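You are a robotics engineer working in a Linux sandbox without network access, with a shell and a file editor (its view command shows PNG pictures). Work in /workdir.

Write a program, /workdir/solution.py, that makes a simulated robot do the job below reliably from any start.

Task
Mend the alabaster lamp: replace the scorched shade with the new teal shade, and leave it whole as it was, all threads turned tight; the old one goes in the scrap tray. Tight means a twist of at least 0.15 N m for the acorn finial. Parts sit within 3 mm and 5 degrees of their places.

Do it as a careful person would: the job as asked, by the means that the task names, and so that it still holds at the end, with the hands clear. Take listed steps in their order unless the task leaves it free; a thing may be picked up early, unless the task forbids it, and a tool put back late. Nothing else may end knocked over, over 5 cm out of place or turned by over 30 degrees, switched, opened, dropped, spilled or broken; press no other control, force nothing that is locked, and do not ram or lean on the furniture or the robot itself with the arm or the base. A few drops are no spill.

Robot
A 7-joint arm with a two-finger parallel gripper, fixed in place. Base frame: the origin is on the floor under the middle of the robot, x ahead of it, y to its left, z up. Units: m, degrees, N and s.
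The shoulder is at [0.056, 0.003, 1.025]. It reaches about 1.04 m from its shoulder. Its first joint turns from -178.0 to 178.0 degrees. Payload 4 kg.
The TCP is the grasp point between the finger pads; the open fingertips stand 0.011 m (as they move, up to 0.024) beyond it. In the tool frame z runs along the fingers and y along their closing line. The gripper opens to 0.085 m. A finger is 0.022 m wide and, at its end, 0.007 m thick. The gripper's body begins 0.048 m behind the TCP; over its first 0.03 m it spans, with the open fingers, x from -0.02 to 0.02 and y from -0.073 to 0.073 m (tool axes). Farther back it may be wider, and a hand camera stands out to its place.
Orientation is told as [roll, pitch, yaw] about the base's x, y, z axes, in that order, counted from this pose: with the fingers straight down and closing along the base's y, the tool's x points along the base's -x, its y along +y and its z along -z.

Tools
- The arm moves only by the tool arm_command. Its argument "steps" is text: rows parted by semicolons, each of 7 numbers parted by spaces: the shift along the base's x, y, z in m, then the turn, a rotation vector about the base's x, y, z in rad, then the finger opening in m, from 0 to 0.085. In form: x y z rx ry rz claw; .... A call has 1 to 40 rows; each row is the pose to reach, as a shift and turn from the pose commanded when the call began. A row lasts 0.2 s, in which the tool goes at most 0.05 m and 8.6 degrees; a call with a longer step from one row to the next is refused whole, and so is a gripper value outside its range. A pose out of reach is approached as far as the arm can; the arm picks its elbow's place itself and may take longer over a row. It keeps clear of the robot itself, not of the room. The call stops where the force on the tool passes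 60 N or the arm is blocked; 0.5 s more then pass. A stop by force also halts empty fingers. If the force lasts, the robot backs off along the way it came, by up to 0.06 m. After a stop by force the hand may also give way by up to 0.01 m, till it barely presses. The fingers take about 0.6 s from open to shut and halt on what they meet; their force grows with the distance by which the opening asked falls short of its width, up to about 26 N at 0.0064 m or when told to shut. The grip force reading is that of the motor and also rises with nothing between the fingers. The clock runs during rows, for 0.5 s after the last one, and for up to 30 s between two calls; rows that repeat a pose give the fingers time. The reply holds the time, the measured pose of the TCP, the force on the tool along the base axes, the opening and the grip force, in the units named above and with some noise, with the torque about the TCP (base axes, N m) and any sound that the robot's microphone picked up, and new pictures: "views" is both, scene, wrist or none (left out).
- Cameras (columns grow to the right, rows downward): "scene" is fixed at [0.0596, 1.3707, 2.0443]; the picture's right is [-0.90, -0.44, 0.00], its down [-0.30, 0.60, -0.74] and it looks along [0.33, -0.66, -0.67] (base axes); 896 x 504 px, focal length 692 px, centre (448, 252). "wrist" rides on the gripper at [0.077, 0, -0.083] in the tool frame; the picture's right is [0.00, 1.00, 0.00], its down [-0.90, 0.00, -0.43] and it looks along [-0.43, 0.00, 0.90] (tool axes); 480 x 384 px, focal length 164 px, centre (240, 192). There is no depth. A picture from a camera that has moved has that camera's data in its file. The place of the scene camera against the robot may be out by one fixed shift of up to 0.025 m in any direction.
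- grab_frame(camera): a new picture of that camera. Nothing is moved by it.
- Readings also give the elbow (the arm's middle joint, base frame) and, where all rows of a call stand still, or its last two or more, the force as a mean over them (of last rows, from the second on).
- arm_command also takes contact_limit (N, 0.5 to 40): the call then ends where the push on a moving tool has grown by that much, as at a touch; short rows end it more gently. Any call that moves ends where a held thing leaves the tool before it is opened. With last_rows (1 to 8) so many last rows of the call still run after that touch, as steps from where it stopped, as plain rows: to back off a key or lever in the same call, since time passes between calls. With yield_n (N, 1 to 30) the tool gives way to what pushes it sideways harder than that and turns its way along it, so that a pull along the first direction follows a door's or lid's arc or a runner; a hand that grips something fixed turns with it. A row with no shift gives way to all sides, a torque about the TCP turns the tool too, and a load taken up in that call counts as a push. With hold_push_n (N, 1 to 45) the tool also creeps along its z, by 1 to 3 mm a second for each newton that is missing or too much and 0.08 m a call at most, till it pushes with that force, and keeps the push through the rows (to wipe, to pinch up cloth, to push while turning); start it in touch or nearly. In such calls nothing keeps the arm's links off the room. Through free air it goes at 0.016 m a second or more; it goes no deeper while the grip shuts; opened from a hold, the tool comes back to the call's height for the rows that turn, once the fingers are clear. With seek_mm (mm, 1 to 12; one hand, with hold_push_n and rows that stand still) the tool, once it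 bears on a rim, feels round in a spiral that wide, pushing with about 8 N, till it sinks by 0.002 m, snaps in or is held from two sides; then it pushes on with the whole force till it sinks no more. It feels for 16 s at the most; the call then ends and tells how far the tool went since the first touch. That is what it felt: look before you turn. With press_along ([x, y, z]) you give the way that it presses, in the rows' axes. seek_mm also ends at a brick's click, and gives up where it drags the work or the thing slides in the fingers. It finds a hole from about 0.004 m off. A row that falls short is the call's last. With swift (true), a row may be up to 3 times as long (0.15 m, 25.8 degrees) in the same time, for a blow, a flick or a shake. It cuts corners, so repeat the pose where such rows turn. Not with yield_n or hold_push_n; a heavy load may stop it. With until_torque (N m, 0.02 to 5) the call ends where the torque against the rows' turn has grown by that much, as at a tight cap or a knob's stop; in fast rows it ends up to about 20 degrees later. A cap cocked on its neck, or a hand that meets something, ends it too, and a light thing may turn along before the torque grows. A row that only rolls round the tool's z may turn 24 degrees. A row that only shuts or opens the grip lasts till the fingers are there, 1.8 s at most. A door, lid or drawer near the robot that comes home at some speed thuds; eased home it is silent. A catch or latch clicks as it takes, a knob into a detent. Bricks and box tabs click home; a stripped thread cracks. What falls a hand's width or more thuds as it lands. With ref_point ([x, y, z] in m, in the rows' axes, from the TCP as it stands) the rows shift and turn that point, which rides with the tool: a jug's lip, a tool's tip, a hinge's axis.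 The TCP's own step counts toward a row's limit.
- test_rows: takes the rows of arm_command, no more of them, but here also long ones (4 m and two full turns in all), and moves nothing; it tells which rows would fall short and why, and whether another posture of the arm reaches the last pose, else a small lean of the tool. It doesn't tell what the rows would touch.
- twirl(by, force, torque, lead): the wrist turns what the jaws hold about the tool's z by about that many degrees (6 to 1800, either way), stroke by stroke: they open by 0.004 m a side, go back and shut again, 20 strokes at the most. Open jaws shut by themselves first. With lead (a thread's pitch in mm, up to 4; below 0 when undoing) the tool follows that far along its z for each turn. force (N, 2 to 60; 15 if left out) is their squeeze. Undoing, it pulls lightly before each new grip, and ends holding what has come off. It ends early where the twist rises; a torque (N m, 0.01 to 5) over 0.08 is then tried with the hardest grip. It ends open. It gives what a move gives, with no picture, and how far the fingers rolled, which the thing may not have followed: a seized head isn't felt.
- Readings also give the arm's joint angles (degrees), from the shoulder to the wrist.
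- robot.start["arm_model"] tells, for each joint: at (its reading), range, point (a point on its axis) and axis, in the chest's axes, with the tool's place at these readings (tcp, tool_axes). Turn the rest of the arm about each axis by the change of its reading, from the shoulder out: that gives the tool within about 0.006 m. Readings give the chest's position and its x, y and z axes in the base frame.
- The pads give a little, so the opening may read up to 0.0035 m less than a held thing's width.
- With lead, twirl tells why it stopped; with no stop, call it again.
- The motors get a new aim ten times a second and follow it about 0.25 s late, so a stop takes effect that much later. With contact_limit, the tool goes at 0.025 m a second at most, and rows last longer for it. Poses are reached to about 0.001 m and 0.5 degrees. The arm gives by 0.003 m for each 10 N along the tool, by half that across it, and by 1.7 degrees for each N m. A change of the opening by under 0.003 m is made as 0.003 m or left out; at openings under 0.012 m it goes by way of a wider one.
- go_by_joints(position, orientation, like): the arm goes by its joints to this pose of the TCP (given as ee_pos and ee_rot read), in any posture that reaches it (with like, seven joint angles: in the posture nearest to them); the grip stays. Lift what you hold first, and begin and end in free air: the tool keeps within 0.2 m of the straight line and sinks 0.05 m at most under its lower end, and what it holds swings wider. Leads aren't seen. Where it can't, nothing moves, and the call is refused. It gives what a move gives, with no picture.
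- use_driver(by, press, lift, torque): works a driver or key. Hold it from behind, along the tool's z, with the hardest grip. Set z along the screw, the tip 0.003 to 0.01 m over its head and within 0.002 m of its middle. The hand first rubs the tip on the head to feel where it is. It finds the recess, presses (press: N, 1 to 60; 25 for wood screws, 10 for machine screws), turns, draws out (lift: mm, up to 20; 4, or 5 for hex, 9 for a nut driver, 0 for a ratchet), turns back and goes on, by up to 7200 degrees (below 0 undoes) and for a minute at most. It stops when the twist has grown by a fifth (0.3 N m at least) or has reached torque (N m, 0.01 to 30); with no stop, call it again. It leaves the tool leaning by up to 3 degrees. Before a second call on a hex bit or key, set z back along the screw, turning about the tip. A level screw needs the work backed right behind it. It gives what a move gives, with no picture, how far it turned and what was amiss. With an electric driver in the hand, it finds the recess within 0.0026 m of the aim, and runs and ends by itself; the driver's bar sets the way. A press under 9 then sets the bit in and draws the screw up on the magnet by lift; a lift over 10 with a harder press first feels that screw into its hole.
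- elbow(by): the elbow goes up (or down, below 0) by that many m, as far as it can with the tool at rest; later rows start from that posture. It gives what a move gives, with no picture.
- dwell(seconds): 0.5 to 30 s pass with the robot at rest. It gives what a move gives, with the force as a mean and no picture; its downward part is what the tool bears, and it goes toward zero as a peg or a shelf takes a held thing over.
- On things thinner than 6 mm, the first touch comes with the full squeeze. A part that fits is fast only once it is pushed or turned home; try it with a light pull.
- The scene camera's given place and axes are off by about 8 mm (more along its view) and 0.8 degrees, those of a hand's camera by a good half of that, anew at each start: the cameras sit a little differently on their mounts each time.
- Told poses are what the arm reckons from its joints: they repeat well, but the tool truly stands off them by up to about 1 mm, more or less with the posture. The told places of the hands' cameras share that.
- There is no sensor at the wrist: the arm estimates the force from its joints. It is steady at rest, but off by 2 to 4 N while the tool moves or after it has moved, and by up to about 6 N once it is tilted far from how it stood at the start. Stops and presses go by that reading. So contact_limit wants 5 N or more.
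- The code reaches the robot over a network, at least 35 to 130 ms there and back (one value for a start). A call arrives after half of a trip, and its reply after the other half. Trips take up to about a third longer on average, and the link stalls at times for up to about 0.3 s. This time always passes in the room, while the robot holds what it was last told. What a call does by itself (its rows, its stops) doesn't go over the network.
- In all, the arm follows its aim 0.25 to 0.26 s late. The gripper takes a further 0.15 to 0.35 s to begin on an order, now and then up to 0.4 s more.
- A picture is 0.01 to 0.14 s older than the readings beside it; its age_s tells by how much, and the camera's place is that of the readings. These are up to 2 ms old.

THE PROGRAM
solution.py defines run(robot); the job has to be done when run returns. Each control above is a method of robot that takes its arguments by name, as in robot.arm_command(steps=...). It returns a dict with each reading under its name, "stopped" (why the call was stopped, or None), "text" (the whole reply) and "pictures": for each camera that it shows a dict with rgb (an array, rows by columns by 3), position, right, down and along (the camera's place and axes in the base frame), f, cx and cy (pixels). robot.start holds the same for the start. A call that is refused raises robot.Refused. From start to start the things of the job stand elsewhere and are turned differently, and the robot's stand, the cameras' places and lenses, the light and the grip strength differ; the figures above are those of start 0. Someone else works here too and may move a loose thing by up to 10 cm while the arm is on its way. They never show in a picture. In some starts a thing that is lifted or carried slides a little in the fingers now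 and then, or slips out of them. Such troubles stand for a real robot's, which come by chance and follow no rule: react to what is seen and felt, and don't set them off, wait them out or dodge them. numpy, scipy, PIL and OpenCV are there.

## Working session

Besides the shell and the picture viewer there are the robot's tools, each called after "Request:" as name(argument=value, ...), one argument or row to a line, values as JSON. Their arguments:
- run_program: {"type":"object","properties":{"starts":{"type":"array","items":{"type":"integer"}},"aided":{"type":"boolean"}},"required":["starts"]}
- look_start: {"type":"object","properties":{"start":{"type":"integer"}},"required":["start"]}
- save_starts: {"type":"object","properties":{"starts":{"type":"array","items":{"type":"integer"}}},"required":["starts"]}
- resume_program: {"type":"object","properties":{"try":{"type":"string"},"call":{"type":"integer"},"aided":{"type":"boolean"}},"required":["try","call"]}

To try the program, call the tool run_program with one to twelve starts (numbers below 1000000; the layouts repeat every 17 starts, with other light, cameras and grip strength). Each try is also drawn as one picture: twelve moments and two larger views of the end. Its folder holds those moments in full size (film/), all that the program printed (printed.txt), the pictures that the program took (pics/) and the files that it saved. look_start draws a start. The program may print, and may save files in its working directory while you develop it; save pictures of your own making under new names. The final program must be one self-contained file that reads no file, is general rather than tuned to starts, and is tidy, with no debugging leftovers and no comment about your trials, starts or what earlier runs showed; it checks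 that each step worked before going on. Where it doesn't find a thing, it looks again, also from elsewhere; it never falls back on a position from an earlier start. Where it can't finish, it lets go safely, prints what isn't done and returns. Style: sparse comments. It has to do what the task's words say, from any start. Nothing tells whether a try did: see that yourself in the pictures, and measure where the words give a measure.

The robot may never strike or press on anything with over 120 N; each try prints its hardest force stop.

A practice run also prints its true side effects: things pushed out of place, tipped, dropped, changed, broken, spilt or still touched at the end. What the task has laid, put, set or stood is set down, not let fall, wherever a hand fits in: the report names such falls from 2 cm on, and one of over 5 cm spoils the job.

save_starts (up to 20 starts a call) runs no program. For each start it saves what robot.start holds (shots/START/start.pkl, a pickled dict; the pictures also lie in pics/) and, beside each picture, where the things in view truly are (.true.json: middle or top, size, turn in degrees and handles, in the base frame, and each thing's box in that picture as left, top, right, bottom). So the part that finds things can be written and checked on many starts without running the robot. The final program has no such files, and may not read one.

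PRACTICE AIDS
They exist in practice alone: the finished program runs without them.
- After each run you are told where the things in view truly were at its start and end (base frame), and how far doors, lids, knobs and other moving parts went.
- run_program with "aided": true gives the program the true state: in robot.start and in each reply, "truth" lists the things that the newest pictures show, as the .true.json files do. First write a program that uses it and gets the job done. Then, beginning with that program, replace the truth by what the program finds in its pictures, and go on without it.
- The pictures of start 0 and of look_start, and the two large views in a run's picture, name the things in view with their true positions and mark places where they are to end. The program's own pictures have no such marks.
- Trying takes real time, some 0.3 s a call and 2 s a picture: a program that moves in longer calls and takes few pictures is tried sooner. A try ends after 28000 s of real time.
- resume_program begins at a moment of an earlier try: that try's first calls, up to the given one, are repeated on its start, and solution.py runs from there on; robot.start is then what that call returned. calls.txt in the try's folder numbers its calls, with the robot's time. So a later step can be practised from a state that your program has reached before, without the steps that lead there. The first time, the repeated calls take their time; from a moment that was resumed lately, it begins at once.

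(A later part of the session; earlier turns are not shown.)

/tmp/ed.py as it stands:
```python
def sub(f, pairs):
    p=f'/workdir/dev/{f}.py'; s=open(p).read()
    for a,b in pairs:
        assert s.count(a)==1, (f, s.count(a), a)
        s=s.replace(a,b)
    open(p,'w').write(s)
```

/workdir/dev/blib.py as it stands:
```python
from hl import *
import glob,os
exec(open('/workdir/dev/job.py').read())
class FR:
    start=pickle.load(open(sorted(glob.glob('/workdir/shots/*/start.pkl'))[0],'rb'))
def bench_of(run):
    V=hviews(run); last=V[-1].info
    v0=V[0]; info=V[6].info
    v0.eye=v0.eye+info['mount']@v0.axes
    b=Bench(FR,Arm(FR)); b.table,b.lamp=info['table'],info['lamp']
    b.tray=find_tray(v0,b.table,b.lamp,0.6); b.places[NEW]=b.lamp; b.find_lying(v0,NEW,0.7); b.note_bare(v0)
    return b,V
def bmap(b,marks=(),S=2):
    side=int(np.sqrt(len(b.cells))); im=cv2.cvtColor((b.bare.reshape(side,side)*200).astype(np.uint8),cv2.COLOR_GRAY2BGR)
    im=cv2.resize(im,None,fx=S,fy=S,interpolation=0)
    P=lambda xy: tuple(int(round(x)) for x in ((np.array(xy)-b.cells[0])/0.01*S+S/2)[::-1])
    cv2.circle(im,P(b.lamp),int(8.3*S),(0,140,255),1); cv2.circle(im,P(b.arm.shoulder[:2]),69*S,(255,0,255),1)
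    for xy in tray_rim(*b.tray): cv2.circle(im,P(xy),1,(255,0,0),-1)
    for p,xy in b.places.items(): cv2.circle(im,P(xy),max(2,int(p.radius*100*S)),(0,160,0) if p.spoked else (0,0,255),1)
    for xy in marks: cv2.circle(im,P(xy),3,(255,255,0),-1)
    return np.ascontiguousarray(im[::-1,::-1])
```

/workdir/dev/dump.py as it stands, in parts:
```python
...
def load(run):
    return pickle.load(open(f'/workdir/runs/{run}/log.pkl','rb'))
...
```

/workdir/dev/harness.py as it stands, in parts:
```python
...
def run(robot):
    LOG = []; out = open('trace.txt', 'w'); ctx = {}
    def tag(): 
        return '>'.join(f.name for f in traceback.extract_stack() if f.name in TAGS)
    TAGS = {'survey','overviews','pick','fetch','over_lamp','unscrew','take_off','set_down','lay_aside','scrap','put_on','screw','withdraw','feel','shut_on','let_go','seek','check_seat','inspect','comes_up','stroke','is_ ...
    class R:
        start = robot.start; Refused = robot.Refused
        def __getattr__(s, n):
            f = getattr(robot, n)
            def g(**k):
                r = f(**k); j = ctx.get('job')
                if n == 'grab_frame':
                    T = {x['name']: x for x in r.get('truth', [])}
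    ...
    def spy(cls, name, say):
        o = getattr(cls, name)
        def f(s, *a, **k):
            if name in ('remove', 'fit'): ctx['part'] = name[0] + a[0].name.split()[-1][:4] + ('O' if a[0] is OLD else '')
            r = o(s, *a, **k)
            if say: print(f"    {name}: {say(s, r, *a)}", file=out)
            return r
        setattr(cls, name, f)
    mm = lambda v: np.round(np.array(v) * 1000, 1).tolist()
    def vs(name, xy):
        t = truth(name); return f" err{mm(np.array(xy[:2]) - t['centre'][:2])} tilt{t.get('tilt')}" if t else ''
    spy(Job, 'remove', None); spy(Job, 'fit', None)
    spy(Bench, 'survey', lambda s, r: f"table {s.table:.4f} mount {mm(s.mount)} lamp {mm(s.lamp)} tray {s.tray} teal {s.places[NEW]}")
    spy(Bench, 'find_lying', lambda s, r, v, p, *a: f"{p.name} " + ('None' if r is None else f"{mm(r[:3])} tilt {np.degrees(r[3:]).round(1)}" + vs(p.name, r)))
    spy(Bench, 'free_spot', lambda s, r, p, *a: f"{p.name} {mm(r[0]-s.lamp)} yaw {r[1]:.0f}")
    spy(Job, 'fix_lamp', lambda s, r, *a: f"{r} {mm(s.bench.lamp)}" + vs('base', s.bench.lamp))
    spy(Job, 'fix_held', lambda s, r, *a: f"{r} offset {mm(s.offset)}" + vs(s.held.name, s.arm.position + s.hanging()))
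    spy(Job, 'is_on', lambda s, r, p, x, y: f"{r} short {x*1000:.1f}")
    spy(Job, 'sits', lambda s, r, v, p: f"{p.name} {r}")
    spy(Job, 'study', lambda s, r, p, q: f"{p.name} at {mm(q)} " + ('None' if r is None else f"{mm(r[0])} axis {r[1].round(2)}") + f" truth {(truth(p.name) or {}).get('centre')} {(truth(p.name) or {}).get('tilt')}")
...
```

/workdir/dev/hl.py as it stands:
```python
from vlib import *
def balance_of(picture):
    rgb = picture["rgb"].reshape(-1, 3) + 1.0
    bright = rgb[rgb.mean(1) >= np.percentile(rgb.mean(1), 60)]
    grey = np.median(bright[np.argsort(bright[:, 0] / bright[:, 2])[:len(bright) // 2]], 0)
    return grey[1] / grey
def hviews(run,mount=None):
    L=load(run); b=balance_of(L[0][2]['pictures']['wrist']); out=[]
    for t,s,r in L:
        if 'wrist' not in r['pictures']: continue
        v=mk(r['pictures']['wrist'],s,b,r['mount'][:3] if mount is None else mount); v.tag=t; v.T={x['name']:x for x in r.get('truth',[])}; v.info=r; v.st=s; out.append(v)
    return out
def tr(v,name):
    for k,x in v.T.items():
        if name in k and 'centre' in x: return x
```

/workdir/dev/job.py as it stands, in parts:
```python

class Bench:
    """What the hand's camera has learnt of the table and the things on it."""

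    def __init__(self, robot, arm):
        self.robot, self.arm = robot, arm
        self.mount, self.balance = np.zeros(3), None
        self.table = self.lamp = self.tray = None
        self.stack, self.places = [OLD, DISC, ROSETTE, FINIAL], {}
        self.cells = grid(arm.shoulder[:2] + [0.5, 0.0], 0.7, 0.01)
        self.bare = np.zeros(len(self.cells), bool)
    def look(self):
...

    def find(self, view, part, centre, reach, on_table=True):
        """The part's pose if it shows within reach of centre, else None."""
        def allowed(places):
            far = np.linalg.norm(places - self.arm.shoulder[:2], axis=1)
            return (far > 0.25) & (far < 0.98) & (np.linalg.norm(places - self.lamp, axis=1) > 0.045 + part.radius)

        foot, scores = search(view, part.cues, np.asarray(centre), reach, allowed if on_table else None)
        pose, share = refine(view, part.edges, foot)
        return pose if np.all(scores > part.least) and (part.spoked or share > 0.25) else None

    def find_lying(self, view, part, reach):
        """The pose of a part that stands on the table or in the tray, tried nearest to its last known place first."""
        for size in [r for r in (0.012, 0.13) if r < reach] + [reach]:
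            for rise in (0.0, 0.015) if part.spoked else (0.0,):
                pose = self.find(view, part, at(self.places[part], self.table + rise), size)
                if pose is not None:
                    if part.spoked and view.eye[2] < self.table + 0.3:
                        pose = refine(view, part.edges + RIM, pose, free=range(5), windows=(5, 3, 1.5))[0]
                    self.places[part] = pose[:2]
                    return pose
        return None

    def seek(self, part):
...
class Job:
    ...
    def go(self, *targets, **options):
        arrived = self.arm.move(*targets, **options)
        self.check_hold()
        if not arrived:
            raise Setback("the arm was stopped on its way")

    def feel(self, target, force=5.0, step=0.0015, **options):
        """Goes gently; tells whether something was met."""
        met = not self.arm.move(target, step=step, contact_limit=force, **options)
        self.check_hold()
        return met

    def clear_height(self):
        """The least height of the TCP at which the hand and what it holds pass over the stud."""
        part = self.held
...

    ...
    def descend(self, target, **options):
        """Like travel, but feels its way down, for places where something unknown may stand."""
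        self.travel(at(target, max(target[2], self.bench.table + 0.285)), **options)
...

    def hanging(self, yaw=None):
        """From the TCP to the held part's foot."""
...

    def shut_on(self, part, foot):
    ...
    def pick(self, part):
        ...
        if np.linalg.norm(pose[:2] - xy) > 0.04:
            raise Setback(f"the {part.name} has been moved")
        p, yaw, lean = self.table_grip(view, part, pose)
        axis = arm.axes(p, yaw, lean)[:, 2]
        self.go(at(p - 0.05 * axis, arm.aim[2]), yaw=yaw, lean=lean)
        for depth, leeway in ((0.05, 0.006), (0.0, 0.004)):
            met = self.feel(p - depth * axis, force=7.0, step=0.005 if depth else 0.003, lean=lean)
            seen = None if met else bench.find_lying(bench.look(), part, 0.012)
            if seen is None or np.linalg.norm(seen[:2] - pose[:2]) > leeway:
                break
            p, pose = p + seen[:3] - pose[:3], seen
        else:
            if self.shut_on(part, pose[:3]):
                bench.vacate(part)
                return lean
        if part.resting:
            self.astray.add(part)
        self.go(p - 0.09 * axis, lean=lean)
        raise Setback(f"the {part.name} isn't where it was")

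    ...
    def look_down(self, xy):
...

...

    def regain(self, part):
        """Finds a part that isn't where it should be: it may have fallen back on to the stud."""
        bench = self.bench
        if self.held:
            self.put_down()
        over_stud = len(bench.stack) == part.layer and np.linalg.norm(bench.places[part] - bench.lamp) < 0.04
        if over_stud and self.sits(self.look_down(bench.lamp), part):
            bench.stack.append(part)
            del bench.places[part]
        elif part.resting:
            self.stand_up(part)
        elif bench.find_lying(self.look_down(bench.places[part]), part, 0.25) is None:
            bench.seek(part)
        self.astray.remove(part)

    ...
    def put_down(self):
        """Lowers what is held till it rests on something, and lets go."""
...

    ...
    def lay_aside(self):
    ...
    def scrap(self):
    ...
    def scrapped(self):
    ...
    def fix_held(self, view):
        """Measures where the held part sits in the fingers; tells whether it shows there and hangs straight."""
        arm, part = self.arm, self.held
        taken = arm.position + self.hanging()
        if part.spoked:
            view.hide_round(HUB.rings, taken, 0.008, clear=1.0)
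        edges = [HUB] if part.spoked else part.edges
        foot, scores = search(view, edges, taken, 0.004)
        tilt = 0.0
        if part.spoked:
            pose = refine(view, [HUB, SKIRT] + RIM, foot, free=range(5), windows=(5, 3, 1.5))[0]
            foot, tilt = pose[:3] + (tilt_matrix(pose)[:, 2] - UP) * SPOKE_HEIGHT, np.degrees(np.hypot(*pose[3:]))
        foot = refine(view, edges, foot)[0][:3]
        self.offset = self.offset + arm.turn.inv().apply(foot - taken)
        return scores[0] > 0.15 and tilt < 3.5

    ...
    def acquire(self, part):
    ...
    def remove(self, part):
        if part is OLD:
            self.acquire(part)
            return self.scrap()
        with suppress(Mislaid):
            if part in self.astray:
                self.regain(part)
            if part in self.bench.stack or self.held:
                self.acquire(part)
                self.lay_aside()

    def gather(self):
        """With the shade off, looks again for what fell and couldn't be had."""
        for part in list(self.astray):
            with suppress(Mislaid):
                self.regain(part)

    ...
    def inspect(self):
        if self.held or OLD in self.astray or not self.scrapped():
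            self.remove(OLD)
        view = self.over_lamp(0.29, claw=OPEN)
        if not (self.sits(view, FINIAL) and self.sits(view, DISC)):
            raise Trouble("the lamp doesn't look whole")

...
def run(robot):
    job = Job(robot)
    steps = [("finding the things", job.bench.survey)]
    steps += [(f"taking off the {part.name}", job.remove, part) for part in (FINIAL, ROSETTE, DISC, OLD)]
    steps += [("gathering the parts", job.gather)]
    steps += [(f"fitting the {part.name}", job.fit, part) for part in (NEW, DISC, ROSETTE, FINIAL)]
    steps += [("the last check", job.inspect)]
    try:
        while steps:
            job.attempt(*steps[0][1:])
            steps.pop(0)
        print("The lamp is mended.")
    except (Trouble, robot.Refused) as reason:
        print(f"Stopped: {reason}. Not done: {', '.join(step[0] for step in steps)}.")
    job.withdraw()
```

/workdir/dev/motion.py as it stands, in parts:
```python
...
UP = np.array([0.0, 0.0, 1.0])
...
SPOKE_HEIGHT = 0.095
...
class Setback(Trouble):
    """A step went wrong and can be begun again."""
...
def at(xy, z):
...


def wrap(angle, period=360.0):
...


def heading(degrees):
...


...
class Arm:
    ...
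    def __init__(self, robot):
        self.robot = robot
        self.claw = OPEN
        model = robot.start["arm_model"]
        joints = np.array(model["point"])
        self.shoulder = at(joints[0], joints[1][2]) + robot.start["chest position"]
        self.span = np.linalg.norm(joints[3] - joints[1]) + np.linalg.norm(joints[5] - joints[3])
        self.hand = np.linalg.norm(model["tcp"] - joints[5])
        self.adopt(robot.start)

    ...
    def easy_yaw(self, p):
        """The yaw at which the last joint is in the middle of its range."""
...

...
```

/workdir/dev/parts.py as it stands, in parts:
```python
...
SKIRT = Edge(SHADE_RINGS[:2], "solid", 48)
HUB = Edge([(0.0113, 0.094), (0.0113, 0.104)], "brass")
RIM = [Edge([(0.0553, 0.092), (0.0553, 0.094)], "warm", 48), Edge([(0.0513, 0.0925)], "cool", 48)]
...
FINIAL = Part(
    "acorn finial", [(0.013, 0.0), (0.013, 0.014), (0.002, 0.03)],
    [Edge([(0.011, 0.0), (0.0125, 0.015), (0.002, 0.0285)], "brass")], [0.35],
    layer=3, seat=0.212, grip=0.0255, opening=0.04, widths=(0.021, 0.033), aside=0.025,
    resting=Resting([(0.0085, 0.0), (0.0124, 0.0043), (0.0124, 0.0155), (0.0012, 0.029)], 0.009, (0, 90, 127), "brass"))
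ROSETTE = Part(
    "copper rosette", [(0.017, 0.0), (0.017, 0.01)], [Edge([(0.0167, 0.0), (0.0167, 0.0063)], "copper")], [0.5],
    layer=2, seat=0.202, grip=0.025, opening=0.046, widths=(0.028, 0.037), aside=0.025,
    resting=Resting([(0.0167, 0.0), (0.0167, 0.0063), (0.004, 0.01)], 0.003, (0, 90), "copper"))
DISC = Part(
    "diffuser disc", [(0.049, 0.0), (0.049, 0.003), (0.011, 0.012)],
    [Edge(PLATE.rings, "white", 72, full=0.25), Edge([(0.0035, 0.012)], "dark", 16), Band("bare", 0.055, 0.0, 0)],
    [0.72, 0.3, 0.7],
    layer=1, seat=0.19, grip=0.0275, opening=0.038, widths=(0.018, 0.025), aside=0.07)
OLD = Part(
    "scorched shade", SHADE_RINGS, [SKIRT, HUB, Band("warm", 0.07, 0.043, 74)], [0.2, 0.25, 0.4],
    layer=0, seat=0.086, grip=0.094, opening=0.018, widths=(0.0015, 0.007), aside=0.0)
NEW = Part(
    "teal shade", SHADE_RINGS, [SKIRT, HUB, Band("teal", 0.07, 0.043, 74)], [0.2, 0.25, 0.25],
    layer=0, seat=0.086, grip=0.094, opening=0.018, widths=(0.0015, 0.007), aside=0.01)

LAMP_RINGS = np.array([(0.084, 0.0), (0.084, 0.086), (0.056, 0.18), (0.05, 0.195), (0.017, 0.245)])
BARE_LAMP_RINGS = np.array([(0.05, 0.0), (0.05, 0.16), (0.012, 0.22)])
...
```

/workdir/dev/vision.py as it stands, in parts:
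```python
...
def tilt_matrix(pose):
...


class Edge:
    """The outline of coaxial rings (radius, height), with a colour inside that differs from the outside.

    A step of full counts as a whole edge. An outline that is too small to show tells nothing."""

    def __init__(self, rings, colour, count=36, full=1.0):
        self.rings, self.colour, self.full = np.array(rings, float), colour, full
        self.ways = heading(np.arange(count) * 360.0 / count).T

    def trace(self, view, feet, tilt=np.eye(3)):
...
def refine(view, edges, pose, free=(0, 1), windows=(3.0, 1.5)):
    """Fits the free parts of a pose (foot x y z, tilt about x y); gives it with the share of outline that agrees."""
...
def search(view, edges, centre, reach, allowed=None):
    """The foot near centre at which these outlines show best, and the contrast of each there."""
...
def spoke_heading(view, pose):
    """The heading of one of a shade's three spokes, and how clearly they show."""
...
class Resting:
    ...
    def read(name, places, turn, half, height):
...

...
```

```bash
cd /workdir/dev; python3 - <<'E'
import pickle,glob
print(pickle.load(open(sorted(glob.glob('/workdir/shots/*/start.pkl'))[0],'rb'))['arm_model']['range'])
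exec(open('/tmp/ed.py').read())
sub('vision',[('''class Edge:
''','''def hub_of(pose):
    return pose[:3] + SPOKE_HEIGHT * tilt_matrix(pose)[:, 2]


class Edge:
''')])
sub('parts',[('''LAMP_RINGS = np.array([(0.084''','''LAMP_RINGS = np.array([(0.084''')])
sub('job',[
('''    def find(self, view, part, centre, reach, on_table=True):
        """The part's pose if it shows within reach of centre, else None."""
        def allowed(places):
            far = np.linalg.norm(places - self.arm.shoulder[:2], axis=1)
            return (far > 0.25) & (far < 0.98) & (np.linalg.norm(places - self.lamp, axis=1) > 0.045 + part.radius)

        foot, scores = search(view, part.cues, np.asarray(centre), reach, allowed if on_table else None)
''','''    def find(self, view, part, centre, reach):
        """The part's pose if it shows within reach of centre, else None."""
        taken = [self.lamp] + [xy for other, xy in self.places.items() if other.spoked and other is not part]

        def allowed(places):
            far = np.linalg.norm(places - self.arm.shoulder[:2], axis=1)
            gap = np.linalg.norm(places[:, None] - taken, axis=2).min(1)
            return (far > 0.25) & (far < 0.98) & (gap > 0.035 + part.radius)

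        foot, scores = search(view, part.cues, centre, reach, allowed)
'''),
('''        for size in [r for r in (0.012, 0.13) if r < reach] + [reach]:
            for rise in (0.0, 0.015) if part.spoked else (0.0,):
                pose = self.find(view, part, at(self.places[part], self.table + rise), size)
                if pose is not None:
                    if part.spoked and view.eye[2] < self.table + 0.3:
                        pose = refine(view, part.edges + RIM, pose, free=range(5), windows=(5, 3, 1.5))[0]
                    self.places[part] = pose[:2]
                    return pose
        return None
''','''        sizes = [size for size in (0.012, 0.13) if size < reach] + [reach]
        poses = (self.find(view, part, at(self.places[part], self.table + rise), size)
                 for size in sizes for rise in ((0.0, 0.015) if part.spoked else (0.0,)))
        pose = next((pose for pose in poses if pose is not None), None)
        if part.spoked and view.eye[2] < self.table + 0.3:
            pose = find_top(view, at(self.places[part], self.table + 0.005) if pose is None else pose[:3])
        if pose is not None:
            self.places[part] = pose[:2]
        return pose
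'''),
('''class Bench:
''','''def fit_shade(view, foot):
    return refine(view, [HUB, SKIRT] + RIM, foot, free=range(5), windows=(5, 3, 1.5))[0]


def find_top(view, near):
    """A shade's pose from close above, where its top hides its skirt: by its hub, rim and spokes. Or None."""
    foot, scores = search(view, [HUB], near, 0.022)
    pose = fit_shade(view, foot)
    return pose if scores[0] > 0.15 and spoke_heading(view, pose)[1] > 8 else None


class Bench:
'''),
('''            pose = refine(view, [HUB, SKIRT] + RIM, foot, free=range(5), windows=(5, 3, 1.5))[0]
            foot, tilt = pose[:3] + (tilt_matrix(pose)[:, 2] - UP) * SPOKE_HEIGHT, np.degrees(np.hypot(*pose[3:]))
''','''            pose = fit_shade(view, foot)
            foot, tilt = hub_of(pose) - SPOKE_HEIGHT * UP, np.degrees(np.hypot(*pose[3:]))
'''),
('''            if seen is None or np.linalg.norm(seen[:2] - pose[:2]) > leeway:
                break
            p, pose = p + seen[:3] - pose[:3], seen
''','''            if seen is None or np.linalg.norm((hub_of(seen) - hub_of(pose))[:2]) > leeway:
                break
            p, pose = p + hub_of(seen) - hub_of(pose), seen
'''),
('''    def regain(self, part):
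''','''    def lift_off_foot(self, part):
        """If a shade has fallen round the lamp's foot, lifts it by the spoke farthest from the harp."""
        arm, bench = self.arm, self.bench
        view = self.look_down(bench.lamp + 0.12 * heading(arm.easy_yaw(bench.lamp)))
        foot, scores = search(view, part.cues, at(bench.lamp, bench.table + 0.004), 0.035)
        if np.any(scores[[0, 2]] < 2 * part.least[[0, 2]]):
            return False
        out = foot[:2] - bench.lamp
        spoke = np.degrees(np.arctan2(out[1], out[0]))
        for rise in (0.275, 0.2):
            yaw = arm.easy_yaw(foot) + np.clip(wrap(spoke + 180 - arm.easy_yaw(foot)), -172, 172)
            self.descend(at(foot[:2] + 0.04 * heading(spoke), bench.table + rise), yaw=yaw, claw=part.opening)
            view = bench.look()
            pose = find_top(view, foot)
            if pose is None:
                raise Setback(f"the {part.name}'s spokes don't show")
            foot, spoke = pose[:3], spoke + wrap(spoke_heading(view, pose)[0] - spoke, 120)
        p = foot + tilt_matrix(pose) @ at(0.037 * heading(spoke), part.grip)
        if not self.feel(at(p, arm.aim[2])) and not self.feel(p, force=7.0, step=0.003) and self.shut_on(part, foot):
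            free = bench.lamp + 0.03 * heading(spoke) - self.hanging()[:2]
            if not any(self.feel(way, force=10.0, step=0.003) for way in (
                    p + 0.015 * UP, at(free, p[2] + 0.04), at(free, self.clear_height()))):
                del bench.places[part]
                return True
            self.put_down()
        self.go(at(arm.aim, bench.table + 0.275), step=0.01)
        raise Setback(f"the {part.name} doesn't come off the lamp's foot")

    def regain(self, part):
'''),
('''        elif bench.find_lying(self.look_down(bench.places[part]), part, 0.25) is None:
''','''        elif part.spoked and np.linalg.norm(bench.places[part] - bench.lamp) < 0.15 and self.lift_off_foot(part):
            if part is NEW:
                self.lay_aside()
        elif bench.find_lying(self.look_down(bench.places[part]), part, 0.25) is None:
'''),
('''        if part is OLD:
            self.acquire(part)
            return self.scrap()
        with suppress(Mislaid):
''','''        with suppress(Mislaid):
'''),
('''    def gather(self):
''','''    def discard(self):
        if OLD in self.astray:
            self.regain(OLD)
        if self.held or OLD in self.bench.stack or not self.scrapped():
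            self.acquire(OLD)
            self.scrap()

    def gather(self):
'''),
('''        if self.held or OLD in self.astray or not self.scrapped():
            self.remove(OLD)
''','''        self.discard()
'''),
('''    steps += [(f"taking off the {part.name}", job.remove, part) for part in (FINIAL, ROSETTE, DISC, OLD)]
    steps += [("gathering the parts", job.gather)]
''','''    steps += [(f"taking off the {part.name}", job.remove, part) for part in (FINIAL, ROSETTE, DISC)]
    steps += [("scrapping the scorched shade", job.discard), ("gathering the parts", job.gather)]
'''),
])
sub('harness',[("spy(Job, 'remove', None); spy(Job, 'fit', None)","spy(Job, 'remove', None); spy(Job, 'fit', None); spy(Job, 'discard', None); spy(Job, 'lift_off_foot', lambda s, r, p: r)"),
("            r = o(s, *a, **k)\n","            if name == 'discard': ctx['part'] = 'rshadO'\n            r = o(s, *a, **k)\n"),
("'spot','scrapped'}","'spot','scrapped','lift_off_foot'}")])
E
sed -n '/def scrapped/,/def fix_held/p' job.py; cat > t34.py <<'E'
from blib import *
for run,part,n in (('032_start4',OLD,'scorched'),('032_start11',OLD,'scorched'),('032_start13',OLD,'scorched'),('032_start28',OLD,'scorched'),('032_start21',NEW,'teal'),('032_start14',NEW,'teal'),('032_start1',NEW,'teal'),('032_start18',OLD,'scorched'),('032_start25',OLD,'scorched')):
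    for v in [v for v in hviews(run) if 'regain' in v.tag][-5:-3]:
        t=tr(v,n); lamp,table=v.info['lamp'],v.info['table']
        f,sc=search(v,part.cues,at(lamp,table+0.004),0.035)
        print(run,(v.eye[:2]-lamp).round(2),sc.astype(float).round(2),(f[:2]-lamp).round(3),t and (np.array(t['centre'][:2])-lamp).round(3))
E
python3 t34.py
```

```text
[[-175.0, 175.0], [-126.0, 126.0], [-175.0, 175.0], [2.0, 145.0], [-175.0, 175.0], [-117.0, 117.0], [-175.0, 175.0]]
    def scrapped(self):
        arm, bench = self.arm, self.bench
        xy, yaw = bench.tray[0], arm.easy_yaw(bench.tray[0])
        self.travel(at(xy + 0.05 * heading(yaw), bench.table + 0.27), yaw=yaw)
        view = bench.look()
        pose = bench.find_lying(view, OLD, 0.13)
        view.hide_round(OLD.rings, at(bench.places[OLD], bench.table))
        bench.tray = find_tray(view, bench.table, xy, 0.13) or bench.tray
        return pose is not None and bench.in_tray(pose[:2], OLD.radius - 0.004)

    def fix_held(self, view):
032_start4 [ 0.07 -0.11] [0.59 0.33 0.95] [-0.019 -0.008] [-0.021 -0.006]
032_start4 [-0.1  -0.12] [0.7  0.77 0.95] [-0.021 -0.005] [-0.021 -0.006]
032_start11 [ 0.07 -0.11] [0.49 0.42 0.95] [-0.025 -0.001] [-0.021  0.001]
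032_start11 [-0.    0.03] [0.58 0.79 0.62] [-0.026  0.005] [-0.021  0.001]
032_start13 [ 0.06 -0.12] [0.55 0.38 0.95] [-0.017 -0.015] [-0.017 -0.012]
032_start13 [-0.1  -0.08] [0.81 0.8  0.94] [-0.019 -0.011] [-0.017 -0.012]
032_start28 [ 0.07 -0.15] [0.66 0.44 0.96] [-0.021 -0.003] [-0.019 -0.001]
032_start28 [0.   0.02] [0.66 0.52 0.67] [-0.027  0.004] [-0.019 -0.001]
032_start21 [0.05 0.02] [0.56 0.45 0.9 ] [-0.014 -0.011] [-0.017 -0.009]
032_start21 [-0.1  -0.12] [0.86 0.75 0.95] [-0.015 -0.012] [-0.017 -0.009]
032_start14 [ 0.06 -0.2 ] [0.61 0.55 0.96] [-0.019 -0.011] [-0.019 -0.008]
032_start14 [-0.   -0.07] [0.71 0.71 0.89] [-0.023 -0.007] [-0.019 -0.008]
032_start1 [0.06 0.08] [0.15 0.67 0.07] [-0.023 -0.027] [-0.103  0.349]
032_start1 [ 0.01 -0.13] [0.11 0.85 0.07] [-0.002  0.027] [-0.103  0.349]
032_start18 [ 0.   -0.12] [0.03 0.99 0.56] [-0.004  0.025] [-0.015 -0.127]
032_start18 [-0.02  0.11] [0.16 0.53 0.53] [ 0.   -0.03] [-0.015 -0.127]
032_start25 [ 0.05 -0.11] [0.04 0.55 0.7 ] [-0.019  0.04 ] [-0.023 -0.121]
032_start25 [ 0.04 -0.11] [0.04 0.61 0.71] [-0.018  0.037] [-0.023 -0.121]
```

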